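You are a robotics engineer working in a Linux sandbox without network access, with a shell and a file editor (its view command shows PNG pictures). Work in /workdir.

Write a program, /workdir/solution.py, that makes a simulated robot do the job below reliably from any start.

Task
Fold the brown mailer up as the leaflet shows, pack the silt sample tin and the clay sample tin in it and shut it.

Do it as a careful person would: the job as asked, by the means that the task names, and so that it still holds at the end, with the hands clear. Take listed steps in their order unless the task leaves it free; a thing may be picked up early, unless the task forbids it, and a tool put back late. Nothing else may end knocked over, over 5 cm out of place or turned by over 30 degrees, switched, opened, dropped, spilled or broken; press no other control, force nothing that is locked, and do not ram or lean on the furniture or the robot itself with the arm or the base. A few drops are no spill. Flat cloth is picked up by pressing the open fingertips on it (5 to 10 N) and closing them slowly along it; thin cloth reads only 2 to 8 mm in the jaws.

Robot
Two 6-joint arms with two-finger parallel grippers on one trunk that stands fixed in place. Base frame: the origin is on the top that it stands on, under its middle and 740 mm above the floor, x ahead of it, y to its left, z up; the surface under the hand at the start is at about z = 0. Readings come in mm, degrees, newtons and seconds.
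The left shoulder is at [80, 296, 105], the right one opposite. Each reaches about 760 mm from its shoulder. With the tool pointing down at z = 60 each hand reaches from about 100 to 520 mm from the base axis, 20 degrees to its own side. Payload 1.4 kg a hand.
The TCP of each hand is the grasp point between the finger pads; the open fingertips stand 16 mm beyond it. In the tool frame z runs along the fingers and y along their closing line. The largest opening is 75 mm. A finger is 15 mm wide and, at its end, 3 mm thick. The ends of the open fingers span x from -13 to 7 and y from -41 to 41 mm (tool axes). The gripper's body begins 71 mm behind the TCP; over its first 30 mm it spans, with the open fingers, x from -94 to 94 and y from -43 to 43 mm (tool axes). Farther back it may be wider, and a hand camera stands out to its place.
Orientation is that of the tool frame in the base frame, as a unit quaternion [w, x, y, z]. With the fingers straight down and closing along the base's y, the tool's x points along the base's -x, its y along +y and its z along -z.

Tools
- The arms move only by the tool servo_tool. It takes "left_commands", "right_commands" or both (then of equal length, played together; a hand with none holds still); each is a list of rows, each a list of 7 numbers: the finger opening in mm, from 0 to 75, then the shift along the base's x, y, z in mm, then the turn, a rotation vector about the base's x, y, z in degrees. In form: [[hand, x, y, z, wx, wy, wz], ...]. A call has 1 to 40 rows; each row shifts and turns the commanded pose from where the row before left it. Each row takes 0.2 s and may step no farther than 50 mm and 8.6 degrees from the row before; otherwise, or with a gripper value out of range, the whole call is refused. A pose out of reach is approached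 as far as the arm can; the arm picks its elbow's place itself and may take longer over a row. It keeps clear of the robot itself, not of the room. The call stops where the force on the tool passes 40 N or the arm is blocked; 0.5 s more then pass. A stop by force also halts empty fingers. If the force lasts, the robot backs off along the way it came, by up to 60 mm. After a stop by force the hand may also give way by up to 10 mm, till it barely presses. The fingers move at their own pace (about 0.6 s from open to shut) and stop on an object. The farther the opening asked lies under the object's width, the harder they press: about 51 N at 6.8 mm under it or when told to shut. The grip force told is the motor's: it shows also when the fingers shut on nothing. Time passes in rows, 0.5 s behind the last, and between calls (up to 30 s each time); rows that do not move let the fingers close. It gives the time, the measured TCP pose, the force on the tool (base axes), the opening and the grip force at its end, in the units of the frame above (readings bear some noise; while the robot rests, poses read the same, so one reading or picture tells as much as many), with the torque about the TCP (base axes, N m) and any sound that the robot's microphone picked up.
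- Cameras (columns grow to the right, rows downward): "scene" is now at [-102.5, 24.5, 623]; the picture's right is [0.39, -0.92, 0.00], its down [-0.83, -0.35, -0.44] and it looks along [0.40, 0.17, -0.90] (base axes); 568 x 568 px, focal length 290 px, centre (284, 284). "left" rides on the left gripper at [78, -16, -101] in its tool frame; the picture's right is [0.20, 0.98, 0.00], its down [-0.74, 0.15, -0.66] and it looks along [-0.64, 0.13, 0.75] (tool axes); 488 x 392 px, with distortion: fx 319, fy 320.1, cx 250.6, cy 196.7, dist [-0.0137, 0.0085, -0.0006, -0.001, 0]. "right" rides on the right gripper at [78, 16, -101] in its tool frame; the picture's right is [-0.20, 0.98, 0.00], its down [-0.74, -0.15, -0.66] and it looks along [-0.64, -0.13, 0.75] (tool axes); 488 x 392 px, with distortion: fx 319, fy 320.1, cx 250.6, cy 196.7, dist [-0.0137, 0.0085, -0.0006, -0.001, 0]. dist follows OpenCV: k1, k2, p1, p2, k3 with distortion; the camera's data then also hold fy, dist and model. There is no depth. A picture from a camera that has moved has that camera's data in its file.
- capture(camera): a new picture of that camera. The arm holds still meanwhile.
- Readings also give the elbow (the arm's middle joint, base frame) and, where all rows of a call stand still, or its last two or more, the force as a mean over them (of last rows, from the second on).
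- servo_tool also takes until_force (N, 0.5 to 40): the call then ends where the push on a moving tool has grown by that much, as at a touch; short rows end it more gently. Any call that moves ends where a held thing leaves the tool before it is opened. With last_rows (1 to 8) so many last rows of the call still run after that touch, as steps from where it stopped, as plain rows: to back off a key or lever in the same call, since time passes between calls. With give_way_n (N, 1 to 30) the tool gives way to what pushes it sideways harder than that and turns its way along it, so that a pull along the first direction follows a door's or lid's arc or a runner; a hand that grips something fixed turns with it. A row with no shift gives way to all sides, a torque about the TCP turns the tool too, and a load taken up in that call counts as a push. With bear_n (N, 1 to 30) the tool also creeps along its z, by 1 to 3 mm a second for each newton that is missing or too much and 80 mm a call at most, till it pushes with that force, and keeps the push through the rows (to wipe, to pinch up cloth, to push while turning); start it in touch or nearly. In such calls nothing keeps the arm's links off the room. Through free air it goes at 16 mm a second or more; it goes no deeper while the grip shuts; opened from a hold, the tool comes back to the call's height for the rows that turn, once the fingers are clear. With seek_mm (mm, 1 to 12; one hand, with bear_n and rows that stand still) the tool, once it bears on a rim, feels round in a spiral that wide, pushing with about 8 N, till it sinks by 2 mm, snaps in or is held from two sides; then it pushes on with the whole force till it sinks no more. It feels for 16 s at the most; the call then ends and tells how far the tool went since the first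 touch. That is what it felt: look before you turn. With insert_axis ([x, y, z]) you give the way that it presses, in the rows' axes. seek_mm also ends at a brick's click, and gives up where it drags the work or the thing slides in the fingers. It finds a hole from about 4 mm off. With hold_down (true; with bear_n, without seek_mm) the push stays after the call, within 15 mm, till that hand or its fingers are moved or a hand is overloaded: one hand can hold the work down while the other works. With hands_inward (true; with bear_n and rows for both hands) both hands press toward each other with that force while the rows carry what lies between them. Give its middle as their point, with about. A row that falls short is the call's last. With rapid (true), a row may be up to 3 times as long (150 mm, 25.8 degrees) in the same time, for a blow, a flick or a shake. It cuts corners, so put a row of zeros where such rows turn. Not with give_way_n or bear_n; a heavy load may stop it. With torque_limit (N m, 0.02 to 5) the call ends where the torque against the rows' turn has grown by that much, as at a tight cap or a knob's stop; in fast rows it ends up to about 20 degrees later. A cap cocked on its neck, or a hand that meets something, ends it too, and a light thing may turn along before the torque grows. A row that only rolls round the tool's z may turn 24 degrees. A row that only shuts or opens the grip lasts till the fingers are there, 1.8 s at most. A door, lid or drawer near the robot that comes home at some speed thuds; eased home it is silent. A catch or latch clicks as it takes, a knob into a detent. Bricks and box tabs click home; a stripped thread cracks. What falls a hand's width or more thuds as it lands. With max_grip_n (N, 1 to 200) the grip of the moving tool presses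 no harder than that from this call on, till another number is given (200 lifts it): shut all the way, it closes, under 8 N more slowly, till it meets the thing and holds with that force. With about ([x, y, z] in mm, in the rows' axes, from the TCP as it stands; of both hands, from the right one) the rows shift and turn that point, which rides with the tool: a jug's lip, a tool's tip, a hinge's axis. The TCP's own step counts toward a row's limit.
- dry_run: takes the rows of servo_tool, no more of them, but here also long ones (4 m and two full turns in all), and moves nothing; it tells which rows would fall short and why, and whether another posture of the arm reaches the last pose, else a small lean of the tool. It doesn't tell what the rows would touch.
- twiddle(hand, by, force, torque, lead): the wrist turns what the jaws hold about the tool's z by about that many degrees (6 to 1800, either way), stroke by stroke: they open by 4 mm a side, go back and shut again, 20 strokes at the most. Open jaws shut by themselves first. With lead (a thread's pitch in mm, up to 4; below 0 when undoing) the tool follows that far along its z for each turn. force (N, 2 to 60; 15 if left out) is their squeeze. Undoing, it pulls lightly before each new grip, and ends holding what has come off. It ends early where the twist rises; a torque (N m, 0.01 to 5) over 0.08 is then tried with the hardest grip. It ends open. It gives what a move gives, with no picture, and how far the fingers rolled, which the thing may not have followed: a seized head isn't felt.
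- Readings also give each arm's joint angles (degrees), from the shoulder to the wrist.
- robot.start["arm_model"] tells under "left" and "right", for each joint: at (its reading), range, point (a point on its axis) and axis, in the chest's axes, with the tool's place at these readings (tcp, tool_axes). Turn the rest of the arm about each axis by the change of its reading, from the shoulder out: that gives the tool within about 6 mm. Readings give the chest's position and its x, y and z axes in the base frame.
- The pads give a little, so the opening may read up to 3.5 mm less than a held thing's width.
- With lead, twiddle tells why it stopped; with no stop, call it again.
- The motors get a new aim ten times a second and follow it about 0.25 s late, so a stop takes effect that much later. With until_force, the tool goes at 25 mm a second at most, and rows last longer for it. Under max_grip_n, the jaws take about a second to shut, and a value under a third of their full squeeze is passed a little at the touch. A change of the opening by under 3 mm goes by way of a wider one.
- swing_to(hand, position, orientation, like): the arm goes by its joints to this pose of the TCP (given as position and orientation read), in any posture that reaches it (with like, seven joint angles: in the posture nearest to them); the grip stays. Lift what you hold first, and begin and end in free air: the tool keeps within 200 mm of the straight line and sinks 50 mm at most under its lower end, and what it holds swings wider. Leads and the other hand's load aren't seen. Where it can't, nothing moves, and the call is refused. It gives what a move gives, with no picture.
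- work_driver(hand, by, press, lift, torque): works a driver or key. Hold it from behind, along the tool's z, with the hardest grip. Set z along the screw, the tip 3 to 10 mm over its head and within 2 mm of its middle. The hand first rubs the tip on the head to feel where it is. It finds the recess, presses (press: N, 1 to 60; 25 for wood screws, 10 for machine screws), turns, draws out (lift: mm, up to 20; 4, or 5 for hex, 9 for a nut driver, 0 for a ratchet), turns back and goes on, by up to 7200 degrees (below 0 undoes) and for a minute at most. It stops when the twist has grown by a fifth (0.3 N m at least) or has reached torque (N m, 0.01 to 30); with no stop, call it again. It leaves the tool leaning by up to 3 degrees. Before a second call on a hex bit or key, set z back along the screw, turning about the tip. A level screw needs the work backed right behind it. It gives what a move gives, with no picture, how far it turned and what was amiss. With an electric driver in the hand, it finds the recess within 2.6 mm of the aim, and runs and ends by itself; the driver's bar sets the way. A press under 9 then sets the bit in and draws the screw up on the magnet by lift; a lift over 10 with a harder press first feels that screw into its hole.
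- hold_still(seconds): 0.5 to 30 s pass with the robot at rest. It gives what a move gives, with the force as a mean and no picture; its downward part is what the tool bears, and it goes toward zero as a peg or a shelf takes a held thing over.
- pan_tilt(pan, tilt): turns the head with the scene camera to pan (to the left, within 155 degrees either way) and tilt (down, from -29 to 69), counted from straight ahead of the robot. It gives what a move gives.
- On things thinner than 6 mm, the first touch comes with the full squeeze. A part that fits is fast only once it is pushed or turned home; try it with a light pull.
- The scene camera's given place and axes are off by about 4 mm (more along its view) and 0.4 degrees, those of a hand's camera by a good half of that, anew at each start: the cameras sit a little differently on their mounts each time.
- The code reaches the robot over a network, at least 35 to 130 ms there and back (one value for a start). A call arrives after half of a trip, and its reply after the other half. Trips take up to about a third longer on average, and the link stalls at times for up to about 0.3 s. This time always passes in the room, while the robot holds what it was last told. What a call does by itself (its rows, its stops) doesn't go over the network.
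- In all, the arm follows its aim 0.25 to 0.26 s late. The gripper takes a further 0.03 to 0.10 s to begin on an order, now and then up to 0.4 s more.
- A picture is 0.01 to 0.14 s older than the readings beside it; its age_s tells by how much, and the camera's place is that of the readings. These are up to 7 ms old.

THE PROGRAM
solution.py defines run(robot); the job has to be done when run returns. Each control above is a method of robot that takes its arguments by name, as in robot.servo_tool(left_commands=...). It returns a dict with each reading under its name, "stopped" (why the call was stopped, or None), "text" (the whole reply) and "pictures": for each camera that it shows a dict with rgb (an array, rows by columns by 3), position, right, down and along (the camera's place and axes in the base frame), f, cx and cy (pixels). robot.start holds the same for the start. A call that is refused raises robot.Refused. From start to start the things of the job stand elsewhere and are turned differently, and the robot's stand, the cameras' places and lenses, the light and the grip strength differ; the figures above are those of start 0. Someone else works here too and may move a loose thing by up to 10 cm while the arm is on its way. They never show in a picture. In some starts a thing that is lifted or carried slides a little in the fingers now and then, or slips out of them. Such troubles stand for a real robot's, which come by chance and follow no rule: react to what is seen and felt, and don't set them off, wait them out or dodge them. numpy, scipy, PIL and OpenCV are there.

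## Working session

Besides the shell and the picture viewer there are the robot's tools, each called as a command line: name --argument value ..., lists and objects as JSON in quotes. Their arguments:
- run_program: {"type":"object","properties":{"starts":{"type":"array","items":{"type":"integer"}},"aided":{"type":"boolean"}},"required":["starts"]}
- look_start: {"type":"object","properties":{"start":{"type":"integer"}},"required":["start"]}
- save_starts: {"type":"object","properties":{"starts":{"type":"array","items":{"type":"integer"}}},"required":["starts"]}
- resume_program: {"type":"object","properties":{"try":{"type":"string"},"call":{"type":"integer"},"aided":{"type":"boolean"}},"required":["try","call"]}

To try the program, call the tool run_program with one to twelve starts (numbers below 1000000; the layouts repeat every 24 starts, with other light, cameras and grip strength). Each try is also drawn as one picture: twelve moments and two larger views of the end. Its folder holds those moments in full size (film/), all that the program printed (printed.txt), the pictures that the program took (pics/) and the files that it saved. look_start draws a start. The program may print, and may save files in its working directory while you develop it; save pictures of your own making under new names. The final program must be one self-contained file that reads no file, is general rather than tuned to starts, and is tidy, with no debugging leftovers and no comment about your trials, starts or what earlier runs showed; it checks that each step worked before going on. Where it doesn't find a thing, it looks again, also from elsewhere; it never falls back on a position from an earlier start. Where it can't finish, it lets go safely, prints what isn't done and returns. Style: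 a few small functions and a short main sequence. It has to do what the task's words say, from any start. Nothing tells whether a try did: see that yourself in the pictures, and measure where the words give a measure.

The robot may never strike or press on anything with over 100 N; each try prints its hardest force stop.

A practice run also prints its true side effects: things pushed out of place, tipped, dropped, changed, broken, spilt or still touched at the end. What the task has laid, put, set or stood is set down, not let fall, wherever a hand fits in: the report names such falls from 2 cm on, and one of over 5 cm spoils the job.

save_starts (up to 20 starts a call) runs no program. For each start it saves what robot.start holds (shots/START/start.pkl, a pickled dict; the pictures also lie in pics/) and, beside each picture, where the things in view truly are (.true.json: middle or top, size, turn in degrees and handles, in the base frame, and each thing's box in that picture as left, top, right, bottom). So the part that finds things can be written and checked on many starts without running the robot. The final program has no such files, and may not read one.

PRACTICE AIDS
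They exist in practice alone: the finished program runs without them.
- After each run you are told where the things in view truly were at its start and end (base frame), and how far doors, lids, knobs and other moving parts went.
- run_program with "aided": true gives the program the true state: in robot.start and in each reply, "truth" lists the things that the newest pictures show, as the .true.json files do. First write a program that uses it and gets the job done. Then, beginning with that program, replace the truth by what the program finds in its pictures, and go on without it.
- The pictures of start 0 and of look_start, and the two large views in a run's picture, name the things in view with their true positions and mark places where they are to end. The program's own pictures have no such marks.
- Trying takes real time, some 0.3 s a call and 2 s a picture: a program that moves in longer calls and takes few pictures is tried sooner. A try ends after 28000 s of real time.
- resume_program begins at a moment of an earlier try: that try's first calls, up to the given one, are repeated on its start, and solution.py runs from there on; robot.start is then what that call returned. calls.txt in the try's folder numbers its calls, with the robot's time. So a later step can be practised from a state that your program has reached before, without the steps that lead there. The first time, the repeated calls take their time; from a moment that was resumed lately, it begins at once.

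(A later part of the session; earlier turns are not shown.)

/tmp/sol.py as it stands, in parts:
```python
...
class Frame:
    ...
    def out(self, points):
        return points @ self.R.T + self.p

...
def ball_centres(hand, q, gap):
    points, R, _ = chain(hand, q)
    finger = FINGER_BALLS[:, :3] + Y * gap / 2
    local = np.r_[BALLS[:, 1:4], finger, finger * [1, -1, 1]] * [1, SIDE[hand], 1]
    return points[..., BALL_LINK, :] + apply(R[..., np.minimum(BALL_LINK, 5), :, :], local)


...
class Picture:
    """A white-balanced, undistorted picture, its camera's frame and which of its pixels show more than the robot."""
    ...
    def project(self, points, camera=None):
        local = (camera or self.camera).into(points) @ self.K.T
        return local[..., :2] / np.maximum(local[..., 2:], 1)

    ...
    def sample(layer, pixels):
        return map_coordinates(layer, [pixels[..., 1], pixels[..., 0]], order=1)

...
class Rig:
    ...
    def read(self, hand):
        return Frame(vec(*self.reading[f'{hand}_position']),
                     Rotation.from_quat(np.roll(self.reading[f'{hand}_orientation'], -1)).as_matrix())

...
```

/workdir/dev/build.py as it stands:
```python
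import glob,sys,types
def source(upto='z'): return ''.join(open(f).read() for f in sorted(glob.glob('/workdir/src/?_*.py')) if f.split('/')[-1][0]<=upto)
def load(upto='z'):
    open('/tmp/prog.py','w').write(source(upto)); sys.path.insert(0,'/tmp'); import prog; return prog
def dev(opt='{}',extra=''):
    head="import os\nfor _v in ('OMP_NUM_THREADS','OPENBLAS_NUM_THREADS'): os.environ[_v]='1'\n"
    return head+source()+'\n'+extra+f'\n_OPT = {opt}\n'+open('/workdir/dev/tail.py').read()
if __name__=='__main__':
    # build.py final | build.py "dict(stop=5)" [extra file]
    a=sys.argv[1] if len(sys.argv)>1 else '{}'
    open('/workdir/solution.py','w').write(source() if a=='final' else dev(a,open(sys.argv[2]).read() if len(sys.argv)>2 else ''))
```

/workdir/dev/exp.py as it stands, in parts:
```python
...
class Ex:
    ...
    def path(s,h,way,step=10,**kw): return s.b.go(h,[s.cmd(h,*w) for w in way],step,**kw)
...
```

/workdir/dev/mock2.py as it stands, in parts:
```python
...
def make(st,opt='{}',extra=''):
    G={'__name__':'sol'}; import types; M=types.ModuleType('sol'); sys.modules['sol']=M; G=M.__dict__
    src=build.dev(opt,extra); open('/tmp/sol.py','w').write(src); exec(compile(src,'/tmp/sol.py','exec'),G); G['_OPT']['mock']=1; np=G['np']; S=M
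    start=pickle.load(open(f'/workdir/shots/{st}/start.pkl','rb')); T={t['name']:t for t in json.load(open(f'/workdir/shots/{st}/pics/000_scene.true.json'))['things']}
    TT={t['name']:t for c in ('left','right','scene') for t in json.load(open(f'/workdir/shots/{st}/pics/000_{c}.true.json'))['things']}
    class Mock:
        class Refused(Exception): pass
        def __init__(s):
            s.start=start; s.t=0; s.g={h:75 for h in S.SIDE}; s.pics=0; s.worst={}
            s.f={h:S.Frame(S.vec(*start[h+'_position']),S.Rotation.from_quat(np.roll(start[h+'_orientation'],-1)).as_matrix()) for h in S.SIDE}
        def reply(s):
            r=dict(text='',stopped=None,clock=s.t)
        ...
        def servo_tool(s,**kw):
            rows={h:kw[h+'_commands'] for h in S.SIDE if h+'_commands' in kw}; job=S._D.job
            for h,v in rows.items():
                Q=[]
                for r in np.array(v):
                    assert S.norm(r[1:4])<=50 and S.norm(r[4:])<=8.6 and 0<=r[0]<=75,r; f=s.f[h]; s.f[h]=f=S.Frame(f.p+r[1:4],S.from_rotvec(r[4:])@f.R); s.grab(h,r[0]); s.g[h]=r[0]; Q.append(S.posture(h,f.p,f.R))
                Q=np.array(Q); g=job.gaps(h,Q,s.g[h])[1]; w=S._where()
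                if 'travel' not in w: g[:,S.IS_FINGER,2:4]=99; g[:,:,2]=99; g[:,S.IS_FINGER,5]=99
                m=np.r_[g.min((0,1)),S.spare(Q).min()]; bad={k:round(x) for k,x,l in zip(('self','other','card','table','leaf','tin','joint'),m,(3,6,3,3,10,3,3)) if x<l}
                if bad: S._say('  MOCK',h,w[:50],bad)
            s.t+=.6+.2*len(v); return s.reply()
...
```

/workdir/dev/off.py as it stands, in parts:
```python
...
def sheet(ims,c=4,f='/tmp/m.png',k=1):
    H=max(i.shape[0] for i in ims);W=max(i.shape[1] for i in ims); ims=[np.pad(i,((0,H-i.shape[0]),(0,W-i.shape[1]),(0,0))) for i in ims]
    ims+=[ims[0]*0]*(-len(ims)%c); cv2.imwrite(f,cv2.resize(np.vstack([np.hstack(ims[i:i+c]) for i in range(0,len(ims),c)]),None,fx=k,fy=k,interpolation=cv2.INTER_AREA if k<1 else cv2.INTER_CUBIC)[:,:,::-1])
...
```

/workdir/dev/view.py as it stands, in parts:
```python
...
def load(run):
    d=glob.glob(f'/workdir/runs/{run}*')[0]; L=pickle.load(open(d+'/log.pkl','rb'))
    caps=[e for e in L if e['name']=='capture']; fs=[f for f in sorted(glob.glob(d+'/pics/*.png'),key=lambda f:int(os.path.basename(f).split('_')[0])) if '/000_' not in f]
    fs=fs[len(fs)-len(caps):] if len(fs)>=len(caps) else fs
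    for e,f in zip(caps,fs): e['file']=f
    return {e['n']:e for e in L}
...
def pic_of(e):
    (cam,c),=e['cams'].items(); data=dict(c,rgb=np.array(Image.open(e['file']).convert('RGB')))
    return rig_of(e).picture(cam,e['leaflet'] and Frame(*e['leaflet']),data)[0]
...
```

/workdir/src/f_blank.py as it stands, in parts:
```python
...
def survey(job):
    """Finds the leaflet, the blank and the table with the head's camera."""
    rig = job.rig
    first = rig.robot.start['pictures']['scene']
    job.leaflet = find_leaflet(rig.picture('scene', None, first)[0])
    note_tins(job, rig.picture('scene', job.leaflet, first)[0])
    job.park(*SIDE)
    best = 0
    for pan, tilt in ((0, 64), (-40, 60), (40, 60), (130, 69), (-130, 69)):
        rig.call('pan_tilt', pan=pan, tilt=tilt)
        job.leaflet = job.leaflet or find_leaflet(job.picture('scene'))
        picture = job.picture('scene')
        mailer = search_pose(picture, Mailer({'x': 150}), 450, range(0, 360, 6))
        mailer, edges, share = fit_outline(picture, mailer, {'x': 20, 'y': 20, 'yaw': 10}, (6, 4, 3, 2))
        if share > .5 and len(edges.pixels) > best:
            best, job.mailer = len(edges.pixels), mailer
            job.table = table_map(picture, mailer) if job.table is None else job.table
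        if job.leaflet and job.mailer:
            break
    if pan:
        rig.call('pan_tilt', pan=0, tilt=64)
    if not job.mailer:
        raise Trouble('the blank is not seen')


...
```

```bash
cd /workdir/runs; sed -n '/== 8/,$p' 083_start55/trace.txt | cut -c1-220 | head -24; echo;  sed -n '/== 10/,$p' 083_start50/trace.txt | cut -c1-220 | head -34; echo; sed -n '/== 2/,$p' 083_start64/trace.txt | cut -c1-150 | head -12
```

```text
355 == 8 folding the right ears
358   look 0.99 err [-3.1  3.6 -0.5] back 90  approach<take_hold<fold_ears<persist
359  stroke take_hold<fold_ears<persist l [-41.6 -57.1  27.6] F[ 1.7  0.7 -3.5] g2.4 front=91 back=88 lfea=-39 lbea=-14 rfea=-39 rbea=-14 rwi=26 @167,5,-89
360  stroke carry<fold_ears<persist l [-42.7 -54.2  26.4] F[ -0.4   0.8 -16.1] g2.4 front=90 back=87 lfea=-39 lbea=-14 rfea=-39 rbea=-14 rwi=26 @171,11,-90
361   look 0.99 err [-2.4  2.9  0. ] back 90  carry<fold_ears<persist
364   look 0.99 err [-2.5  2.6  0.1] back 90  approach<play_stroke<fold_ears<persist
366  stroke play_stroke<fold_ears<persist r [135.1  35.9  53.8] F[ 0.9 -0.4  1.8] g0.0 front=90 back=87 lfea=-39 lbea=-14 rfea=-39 rbea=49 rwi=26 @171,10,-90
369   look 0.98 err [-2.4  3.6 -0.1] back 90  approach<play_stroke<fold_ears<persist
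372  stroke play_stroke<fold_ears<persist r [119.7  22.6  57.7] F[0.1 0.8 1.4] g0.0 front=90 back=74 lfea=-39 lbea=-13 rfea=-39 rbea=91 rwi=26 @171,10,-90
375   look 0.98 err [-2.4  3.3  0.2] back 74  approach<play_stroke<fold_ears<persist
378    ! stroke<play_stroke<fold_ears<persist ['the right upper arm leant on something, up to 67 N', 'hardest press of base, trunk or arm so far: 64 N', 'stopped in row 11 (right hand): the arm was blocked (upper arm on 
378 TROUBLE Trouble('stopped in row 11 (right hand): the arm was blocked (upper arm on something outside); the commanded pose is now the measured one') ['fold_ears:1757', 'play_stroke:1606', '_g:1951', 'stroke:974', 'fol
379    ! let_go<withdraw<persist ['hardest press of base, trunk or arm so far: 64 N']
380    ! let_go<withdraw<persist ['the right upper arm leant on something, up to 56 N', 'hardest press of base, trunk or arm so far: 64 N', 'stopped in row 7 (right hand): the arm was blocked (upper arm on something outs
382    ! travel<park<withdraw<persist ['the right upper arm leant on something, up to 40 N', 'hardest press of base, trunk or arm so far: 64 N']
383    ! realign<park<withdraw<persist ['the right upper arm leant on something, up to 10 N', 'hardest press of base, trunk or arm so far: 64 N']
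385    ! travel<park<withdraw<persist ['the right upper arm leant on something, up to 7 N', 'hardest press of base, trunk or arm so far: 64 N']
386    ! realign<park<withdraw<persist ['hardest press of base, trunk or arm so far: 64 N']
387   look 0.92 err [-3.   3.5  0.2] back 74  withdraw<persist
389    ! travel<reach<approach<take_hold<fold_ears<persist ['hardest press of base, trunk or arm so far: 64 N']
390   look 0.89 err [-3.1  3.1  0.1] back 74  approach<take_hold<fold_ears<persist
391    ! stroke<take_hold<fold_ears<persist ['hardest press of base, trunk or arm so far: 64 N']
391  stroke take_hold<fold_ears<persist l [-41.2 -55.3  28.1] F[ 1.1  2.2 -1.1] g2.4 front=90 back=74 lfea=-39 lbea=-13 rfea=96 rbea=91 rwi=26 @171,9,-90
392    ! stroke<carry<fold_ears<persist ['hardest press of base, trunk or arm so far: 64 N']

472 == 10 locking the right side
475   look 0.97 err [0.1 1.4 0.6] back 94  approach<take_hold<lock_side<persist
476  stroke take_hold<lock_side<persist r [ 24.6 -59.   27.9] F[-2.4  0.9 -0.5] g2.3 front=90 back=91 lfea=94 lbea=89 rfea=98 rbea=92 rwi=-4 @158,-14,-91
477  stroke carry<lock_side<persist r [ 22.7 -61.5  27.5] F[  2.1  -0.5 -12.5] g2.3 front=91 back=91 lfea=94 lbea=89 rfea=98 rbea=92 rwi=-4 @216,-4,-63
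478   look 0.99 err [-0.1  2.3 -0.4] back 94  carry<lock_side<persist
481  stroke lock_side<persist r [ 23.  -54.8  27.3] F[ -4.3   1.8 -10.1] g2.3 front=89 back=90 lfea=94 lbea=89 rfea=98 rbea=91 rwi=-4 rwa=32 @215,-2,-63
485   look 1.00 err [0.9 0.8 0.6] back 94  approach<lock_side<persist
488   look 0.99 err [ 1.8 -1.3  0.8] back 94  approach<take_hold<lock_side<persist
489  stroke take_hold<lock_side<persist l [-41.4 -54.5  31. ] F[-0.4  1.4 -6.3] g2.5 front=89 back=90 lfea=94 lbea=89 rfea=98 rbea=91 rwi=-4 rwa=32 @213,-3,-63
490  stroke lock_side<persist l [-42.9 -54.4  29.6] F[ -1.4   0.  -14.7] g2.5 front=90 back=90 lfea=94 lbea=89 rfea=98 rbea=91 rwi=-4 rwa=32 @213,-3,-63
493   look 0.98 err [ 1.  -0.8  0.4] back 94  approach<play_stroke<lock_side<persist
494  stroke play_stroke<lock_side<persist r [85.1 -6.6 71.4] F[-4.3  1.3 -0.7] g41.4 front=90 back=90 lfea=94 lbea=89 rfea=98 rbea=96 rwi=-4 rwa=91 rri=58 rli=10 @213,-3,-63
495    ! stroke<lock_side<persist ['stopped in row 33 (right hand): the held thing left the tool; the commanded pose is now the measured one']
496    ! stroke<lock_side<persist ['stopped in row 1 (right hand): the held thing left the tool; the commanded pose is now the measured one']
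497  stroke lock_side<persist r [79.5 -0.  13.6] F[ 0.1  0.5 -0.4] g21.4 front=90 back=90 lfea=94 lbea=89 rfea=89 rbea=89 rwi=-4 rwa=89 rri=84 rli=83 @213,-4,-63
498    ! stroke<lock_side<persist ['stopped in row 2 (right hand): the held thing left the tool; the commanded pose is now the measured one']
499    ! stroke<lock_side<persist ['stopped in row 18 (right hand): the held thing left the tool; the commanded pose is now the measured one']
500  stroke lock_side<persist r [87.1  2.9  8.7] F[ 0.2 -1.3 -1.1] g9.4 front=89 back=90 lfea=94 lbea=89 rfea=90 rbea=90 rwi=-4 rwa=90 rri=78 rli=102 @214,-6,-63
501    ! stroke<lock_side<persist ['heard: click, click', 'stopped in row 20 (right hand): the force on the tool passed its limit at 40 N (the readings are from after the stop); the commanded pose is now the measured one
501 TROUBLE Trouble('stopped in row 20 (right hand): the force on the tool passed its limit at 40 N (the readings are from after the stop); the commanded pose is now the measured one') ['lock_side:1786', '_g:1951', 'stro
510   look 0.70 err [0.8 2.  0. ] back 94  withdraw<persist
513   look 0.70 err [0.8 1.9 0. ] back 94  approach<lock_side<persist
516 TROUBLE Trouble('the mailer is not made out') ['lock_side:1779', 'take_hold:1702', 'approach:968', '_g:1951', 'look:955'] front=89 back=90 lfea=94 lbea=89 rfea=90 rbea=90 rwi=-4 rwa=90 rri=80 rli=99 @217,-3,-61
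523   look 0.70 err [0.8 2.  0. ] back 94  withdraw<persist
526   look 0.70 err [0.8 2.  0. ] back 94  approach<lock_side<persist
529 TROUBLE Trouble('the mailer is not made out') ['lock_side:1779', 'take_hold:1702', 'approach:968', '_g:1951', 'look:955'] front=89 back=90 lfea=94 lbea=89 rfea=90 rbea=90 rwi=-4 rwa=90 rri=80 rli=99 @217,-3,-61
536   look 0.70 err [0.9 2.  0. ] back 94  withdraw<persist
539   look 0.71 err [0.8 2.  0. ] back 94  approach<lock_side<persist
542 TROUBLE Trouble('the mailer is not made out') ['lock_side:1779', 'take_hold:1702', 'approach:968', '_g:1951', 'look:955'] front=89 back=90 lfea=94 lbea=89 rfea=90 rbea=90 rwi=-4 rwa=90 rri=80 rli=99 @217,-3,-61
549   look 0.70 err [0.8 2.  0. ] back 94  withdraw<persist
549 FAILED Trouble(Trouble('the mailer is not made out')) ['persist:1882']

83 == 2 moving the tins aside
84   tins true [[156.0, 460.0, 12.0], [58.0, -170.0, 12.0]] note_tins<search_tins<clear_ta
87   tins true [[156.0, 460.0, 12.0], [58.0, -170.0, 12.0]] note_tins<pick_up<move_aside<c
88   tins true [[156.0, 460.0, 12.0], [58.0, -170.0, 12.0]] note_tins<search_tins<pick_up<
91   tins true [[156.0, 460.0, 12.0], [58.0, -170.0, 12.0]] note_tins<search_tins<pick_up<
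96   tins true [[156.0, 460.0, 12.0], [58.0, -170.0, 12.0]] note_tins<search_tins<pick_up<
101   tins true [[156.0, 460.0, 12.0], [58.0, -170.0, 12.0]] note_tins<search_tins<pick_up<
106   tins true [[156.0, 460.0, 12.0], [58.0, -170.0, 12.0]] note_tins<search_tins<pick_up<
111   tins true [[156.0, 460.0, 12.0], [58.0, -170.0, 12.0]] note_tins<search_tins<pick_up<
116   tins true [[156.0, 460.0, 12.0], [58.0, -170.0, 12.0]] note_tins<search_tins<pick_up<
121   tins true [[156.0, 460.0, 12.0], [58.0, -170.0, 12.0]] note_tins<search_tins<pick_up<
126   tins true [[156.0, 460.0, 12.0], [58.0, -170.0, 12.0]] note_tins<search_tins<pick_up<
```

```bash
cd /workdir/dev; python3 - <<'E'
from view import *
L=load('083_start55')
for n in (375,376,377,378,380):
    e=L[n]; print(n,e['name'],e['state']['right_joint angles'],e['state']['right_elbow'],e['state']['right_position'])
L=load('083_start64')
ims=[np.array(Image.open(L[n]['file']).convert('RGB')) for n in (84,87,91,96)]
ims=[cv2.resize(i,(488,392)) if k==0 else i for k,i in enumerate(ims)]
sheet(ims,2,'/tmp/m2.png')
E
ls ../runs/083_start55/film; grep -n "leant" ../runs/0[78]*/trace.txt | cut -d: -f1 | uniq -c
```

```text
375 capture [130.0, -24.0, 0.0, 142.1, 57.1, 119.4, -82.5] [115.9, -367.1, 345.9] [43.7, -94.5, 86.5]
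376 servo_tool [58.1, -27.7, 0.0, 153.5, 14.0, 56.4, -44.8] [6.0, -387.1, 339.3] [139.1, -47.9, 48.5]
377 hold_still [58.1, -27.6, 0.0, 153.4, 13.9, 56.4, -44.8] [6.0, -387.1, 339.3] [139.3, -47.4, 49.0]
378 servo_tool [77.2, -54.8, 0.0, 159.1, 32.2, 87.0, -75.0] [16.0, -491.1, 257.2] [140.7, -98.2, 70.9]
380 servo_tool [75.2, -56.5, 0.0, 155.1, 40.6, 86.6, -71.1] [9.1, -494.1, 250.9] [141.1, -116.2, 80.7]
00_0s.png
01_59s.png
02_196s.png
03_279s.png
04_416s.png
05_526s.png
06_587s.png
07_612s.png
08_688s.png
09_738s.png
10_810s.png
11_810s.png
      1 ../runs/074_start1/trace.txt
     21 ../runs/083_start55/trace.txt
```

View /workdir/runs/083_start55/film.png

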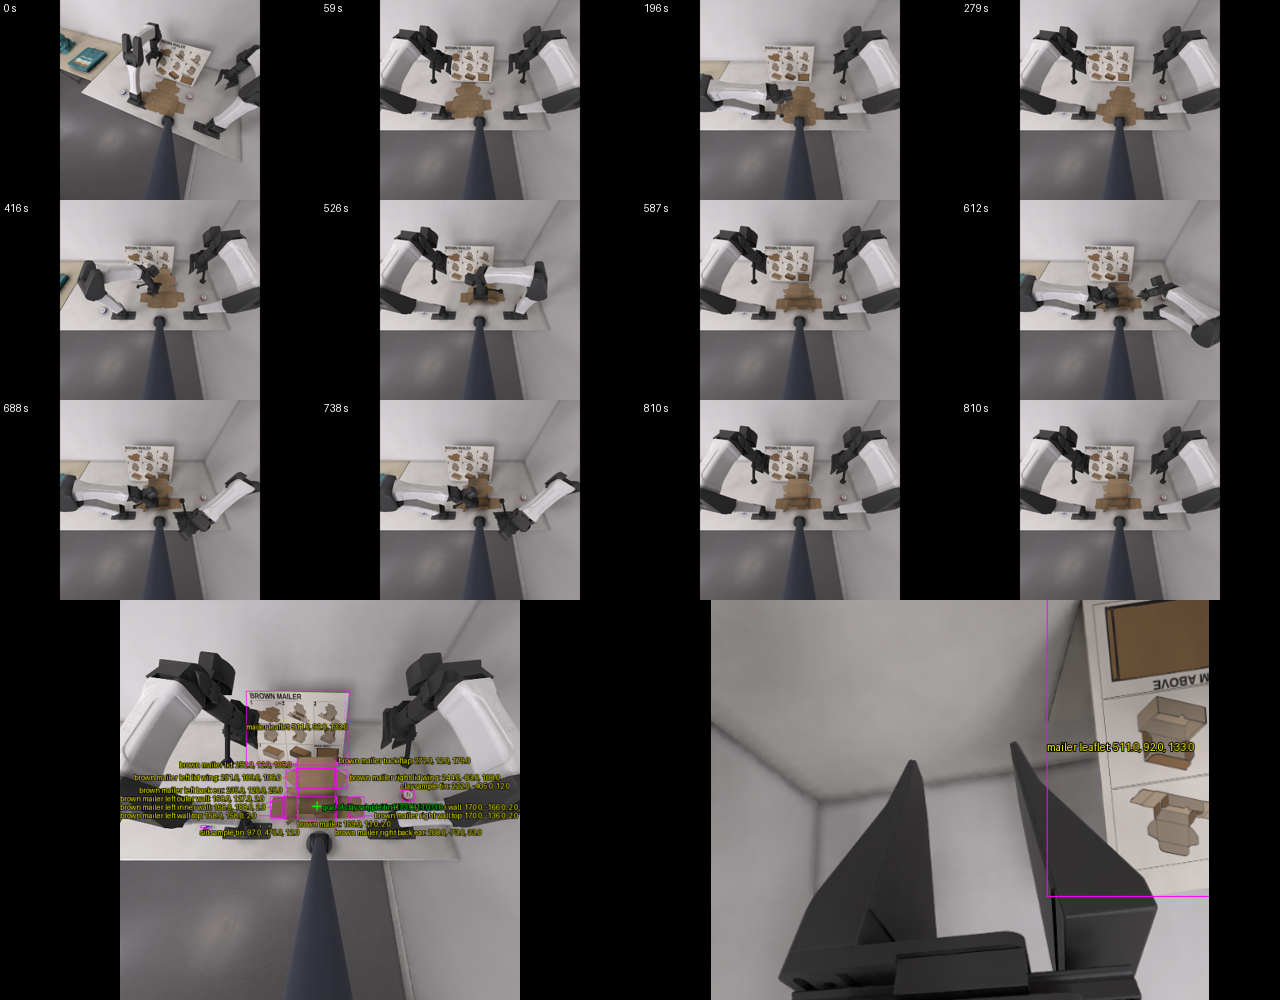

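View /tmp/m2.png

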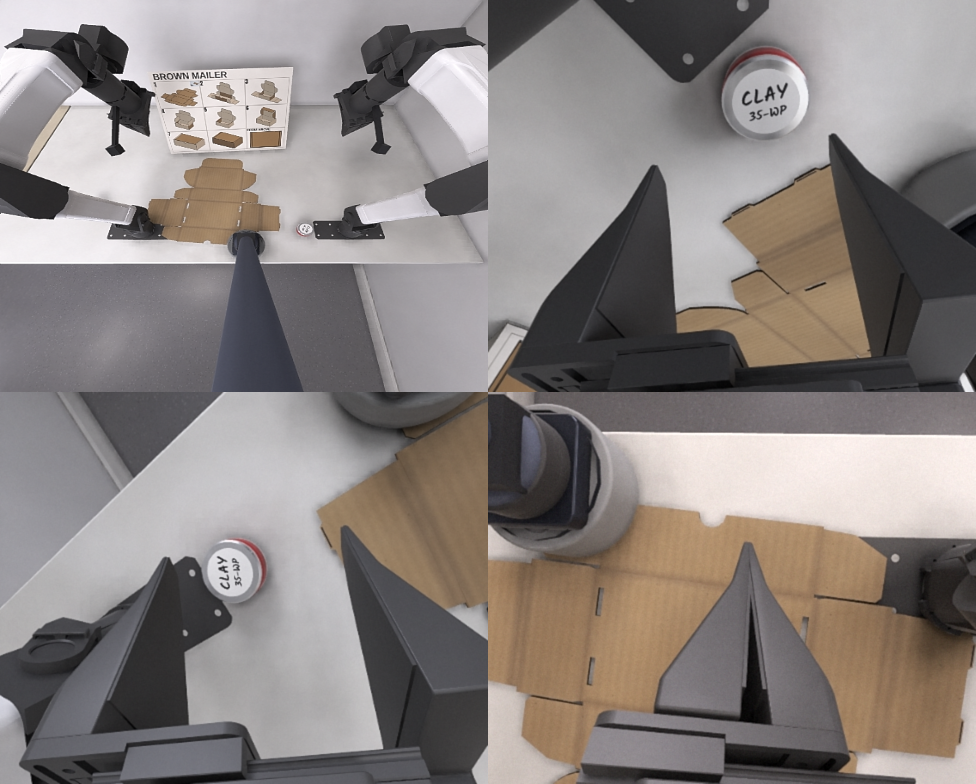

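```bash
cd /workdir/dev; ls ../shots | tr '\n' ' '; python3 - <<'E'
from view import *
ims=[]
for st in range(24):
    s=pickle.load(open(f'/workdir/shots/{st}/start.pkl','rb')); pic=Picture(s['pictures']['scene'])
    g=np.dstack([*np.meshgrid(np.arange(700,-300,-5.),np.arange(850,-850,-5.),indexing='ij'),np.zeros((200,340))]); px=pic.project(g).astype(np.float32)
    im=cv2.remap(s['pictures']['scene']['rgb'],px[...,0],px[...,1],cv2.INTER_LINEAR)
    for y in (-600,-500,500,600): im[::6,(850-y)//5]=(255,0,0)
    cv2.putText(im,str(st),(3,195),0,.6,(255,255,0),2); ims.append(im)
sheet(ims,4)
E
```

```text
0 1 10 11 12 13 14 15 16 17 18 19 2 20 21 22 23 3 4 5 6 7 8 9 
```

View /tmp/m.png

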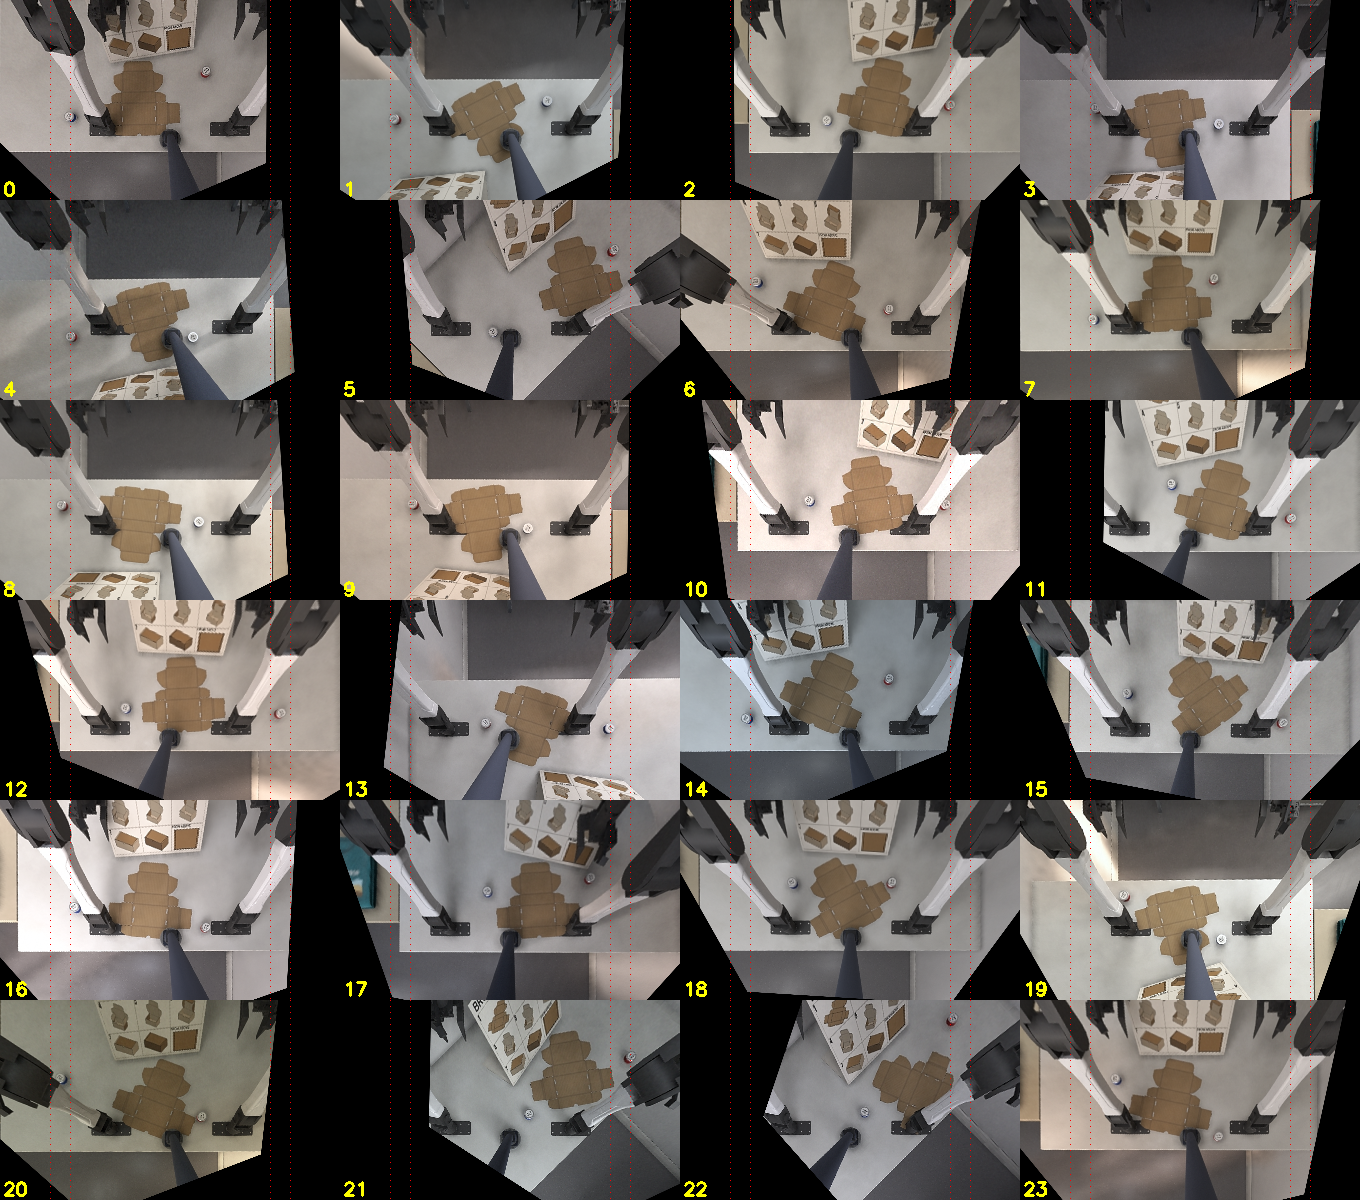

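```bash
cd /workdir/dev; python3 - <<'E'
import re
s=open('mock2.py').read()
s=s.replace("                if bad: S._say","                c=S.ball_centres(h,Q,s.g[h]); wy=(np.abs(c[...,1])+S.BALL_RADIUS).max()\n                if wy>480: bad['wide']=round(wy)\n                if bad: S._say")
open('mock2.py','w').write(s)
E
timeout 500 python3 mock2.py "dict(steps=lambda s:[s[0]]+s[2:4]+s[5:])" 18;  grep -E "MOCK|no route|TROUBLE" /tmp/trace18.txt | cut -c1-120; cat scan.py | head -60; python3 - <<'E'
from view import *
for st in (0,6,7,13,14,16,18,23):
    s=pickle.load(open(f'/workdir/shots/{st}/start.pkl','rb')); pic=Picture(s['pictures']['scene'])
    xs=np.arange(-700,-400,10.) if st!=13 else np.arange(900,1200,10.); ys=np.arange(300,1000,4.)*(1 if st==13 else -1)
    g=np.dstack([*np.meshgrid(xs,ys,indexing='ij'),np.full((len(xs),len(ys)),-740.)]); v=pic.sample(pic.rgb.sum(2),pic.project(g)); ok=(v>0).all(1) | True
    v=np.median(v,0); d=np.diff(np.log(v+.05)); d[v[1:]==0]=0; print(st,ys[np.argsort(-d)[:3]])
E
```

```text
# 18 ALL OK 784.6000000000005 
   pics 70 cpu 33 pushes 1
12   MOCK right servo_tool<travel<reach<move_aside<clear_table<per {'wide': 537}
13   MOCK right servo_tool<set_down<move_aside<clear_table<persist {'wide': 537}
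14   MOCK right servo_tool<set_down<move_aside<clear_table<persist {'wide': 537}
15   MOCK right servo_tool<set_down<move_aside<clear_table<persist {'wide': 537}
17   MOCK right servo_tool<travel<park<move_aside<clear_table<pers {'wide': 523}
24   MOCK left servo_tool<travel<reach<move_aside<clear_table<per {'wide': 484}
25   MOCK left servo_tool<set_down<move_aside<clear_table<persist {'wide': 484}
26   MOCK left servo_tool<set_down<move_aside<clear_table<persist {'wide': 484}
27   MOCK left servo_tool<set_down<move_aside<clear_table<persist {'wide': 484}
129   MOCK right servo_tool<stroke<play_stroke<fold_ears<persist {'wide': 490}
131   MOCK right servo_tool<travel<reach<approach<play_stroke<fold_ {'wide': 502}
132   MOCK right servo_tool<stroke<play_stroke<fold_ears<persist {'wide': 534}
134   MOCK right servo_tool<stroke<play_stroke<fold_ears<persist {'wide': 548}
136   MOCK right servo_tool<travel<reach<approach<play_stroke<strai {'wide': 524}
160   MOCK left servo_tool<stroke<play_stroke<fold_ears<persist {'wide': 490}
162   MOCK left servo_tool<travel<reach<approach<play_stroke<fold_ {'wide': 501}
163   MOCK left servo_tool<stroke<play_stroke<fold_ears<persist {'wide': 534}
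165   MOCK left servo_tool<stroke<play_stroke<fold_ears<persist {'wide': 548}
167   MOCK left servo_tool<travel<reach<approach<play_stroke<strai {'wide': 524}
191   MOCK right servo_tool<stroke<lock_side<persist {'other': 4}
215   MOCK left servo_tool<stroke<lock_side<persist {'other': 4}
223   MOCK right servo_tool<travel<reach<pick_up<pack_tins<persist {'wide': 517}
224   MOCK right servo_tool<pick_up<pack_tins<persist {'wide': 517}
225   MOCK right servo_tool<pick_up<pack_tins<persist {'wide': 517}
226   MOCK right servo_tool<pick_up<pack_tins<persist {'wide': 517}
228   MOCK right servo_tool<travel<reach<approach<put_in<pack_tins< {'wide': 504}
237   MOCK left servo_tool<travel<reach<pick_up<pack_tins<persist {'wide': 499}
238   MOCK left servo_tool<pick_up<pack_tins<persist {'wide': 499}
239   MOCK left servo_tool<pick_up<pack_tins<persist {'wide': 499}
240   MOCK left servo_tool<pick_up<pack_tins<persist {'wide': 499}
242   MOCK left servo_tool<travel<reach<approach<put_in<pack_tins< {'wide': 485}
import build,itertools; P=build.load(); from prog import *
np.set_printoptions(precision=0,suppress=True,linewidth=200)
def job_at(leafx=395):
    j=object.__new__(Job); r=j.rig=object.__new__(Rig); r.errors={h:np.zeros(21) for h in SIDE}; r.gap={h:0 for h in SIDE}; r.sent={h:tool_frame(h,PARK) for h in SIDE}
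    j.tins=[]; j.mailer=None; j.leaflet=Frame(vec(leafx,0,0),rot(Z,-90)) if leafx else None; j.random=np.random.default_rng(0); return j
def dense(ways,n=2):
    o=[ways[0]]
    for a,b in zip(ways,ways[1:]): o+=[Way(f.p,f.R,b.gap) for f,_ in between(Frame(a.tip,a.axes),Frame(b.tip,b.axes),0,40)]
    return o
def marg(j,pose,hand,ways,other=None):
    """self, other, table, leaf, joint"""
    j.mailer=Mailer(dict(zip(('x','y','yaw'),pose))); o=OTHER[hand]; j.rig.sent[o]=tool_frame(o,PARK)
    if other is not None: w=other.placed(j.mailer.frame); j.rig.sent[o]=tool_frame(o,j.rig.posture_for(o,w.tip,w.axes))
    W=[w.placed(j.mailer.frame) for w in ways]; q=j.rig.posture_for(hand,np.array([w.tip for w in W]),np.array([w.axes for w in W])); j.mailer=None
    g=j.gaps(hand,q,max(w.gap for w in ways))[1]; g[:,IS_FINGER,3]=99; g=g.min((0,1)); return np.r_[g[[0,1,3,4]],spare(q).min()]
def box(c,d): return [np.add(c,np.multiply(d,k)) for k in itertools.product((-1,1),repeat=3)]
def worst(j,poses,*a): return np.min([marg(j,p,*a) for p in poses],0)
def pinw(tip,axes): return [Way(vec(*tip),axes),Way(vec(*tip)+Z*45,axes)]
if __name__=='__main__':
    j=job_at()
    pr=prise_ways(vec(77,168,0),0,43,-90,10,.35,50); pr+=[pr[0].moved(Z*45)]; ll=lid_lift_ways(); ll+=[ll[0].moved(Z*45)]
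    for c in ((95,0,-90),(105,0,-90),(105,10,-84),(110,0,-90),(110,10,-84)):
        B=box(c,(10,15,5)); p1=pinw((-10,165,3),aim(-150,25,-90)); p2=pinw((-20,-5,3),aim(210,15,-45))
        print(c,'pin1',worst(j,B,'left',p1),'prise',worst(j,B,'right',pr,p1[0]),'pin2',worst(j,B,'left',p2),'lift',worst(j,B,'right',ll,p2[0]))
0 [-300. -304. -308.]
6 [-300. -304. -308.]
7 [-404. -432. -344.]
13 [504. 500. 508.]
14 [-300. -304. -308.]
16 [-636. -464. -704.]
18 [-492. -652. -640.]
23 [-624. -324. -320.]
```

```bash
cd /workdir/dev; python3 - <<'E'
from view import *
done=set(); ims=[]
for d in sorted(glob.glob('/workdir/runs/0[78]*'),reverse=True):
    st=int(d.split('start')[1])%24
    if st in done or not os.path.exists(d+'/log.pkl'): continue
    L=load(d.split('/')[-1]); e=[e for e in L.values() if e['name']=='capture' and 'scene' in e['cams'] and 'file' in e and 'survey' in e['where']]
    if not e: continue
    done.add(st); pic=pic_of(e[0]); out=[]
    for xs in (np.arange(-700,-450,10.),np.arange(900,1200,10.)):
      for s in (1,-1):
        ys=np.arange(420,900,4.)*s
        g=np.dstack([*np.meshgrid(xs,ys,indexing='ij'),np.full((len(xs),len(ys)),-740.)]); v=np.median(pic.sample(pic.rgb.sum(2),pic.project(g)),0); dd=np.log(v[3:]+.05)-np.log(v[:-3]+.05); dd[v[:-3]==0]=0
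        out.append(int(ys[dd.argmax()+2]) if dd.max()>.2 else None)
    print(st,out)
E
```

```text
17 [None, -836, None, -836]
16 [None, -648, None, None]
15 [None, -784, None, None]
10 [None, -840, None, None]
7 [None, -528, None, None]
2 [None, None, None, None]
1 [None, None, 868, None]
0 [None, -556, None, None]
14 [None, -540, None, None]
12 [None, -840, None, None]
11 [None, -828, None, None]
8 [500, None, 888, None]
4 [808, None, None, None]
3 [592, None, 892, None]
6 [None, None, None, None]
18 [None, -644, None, None]
```

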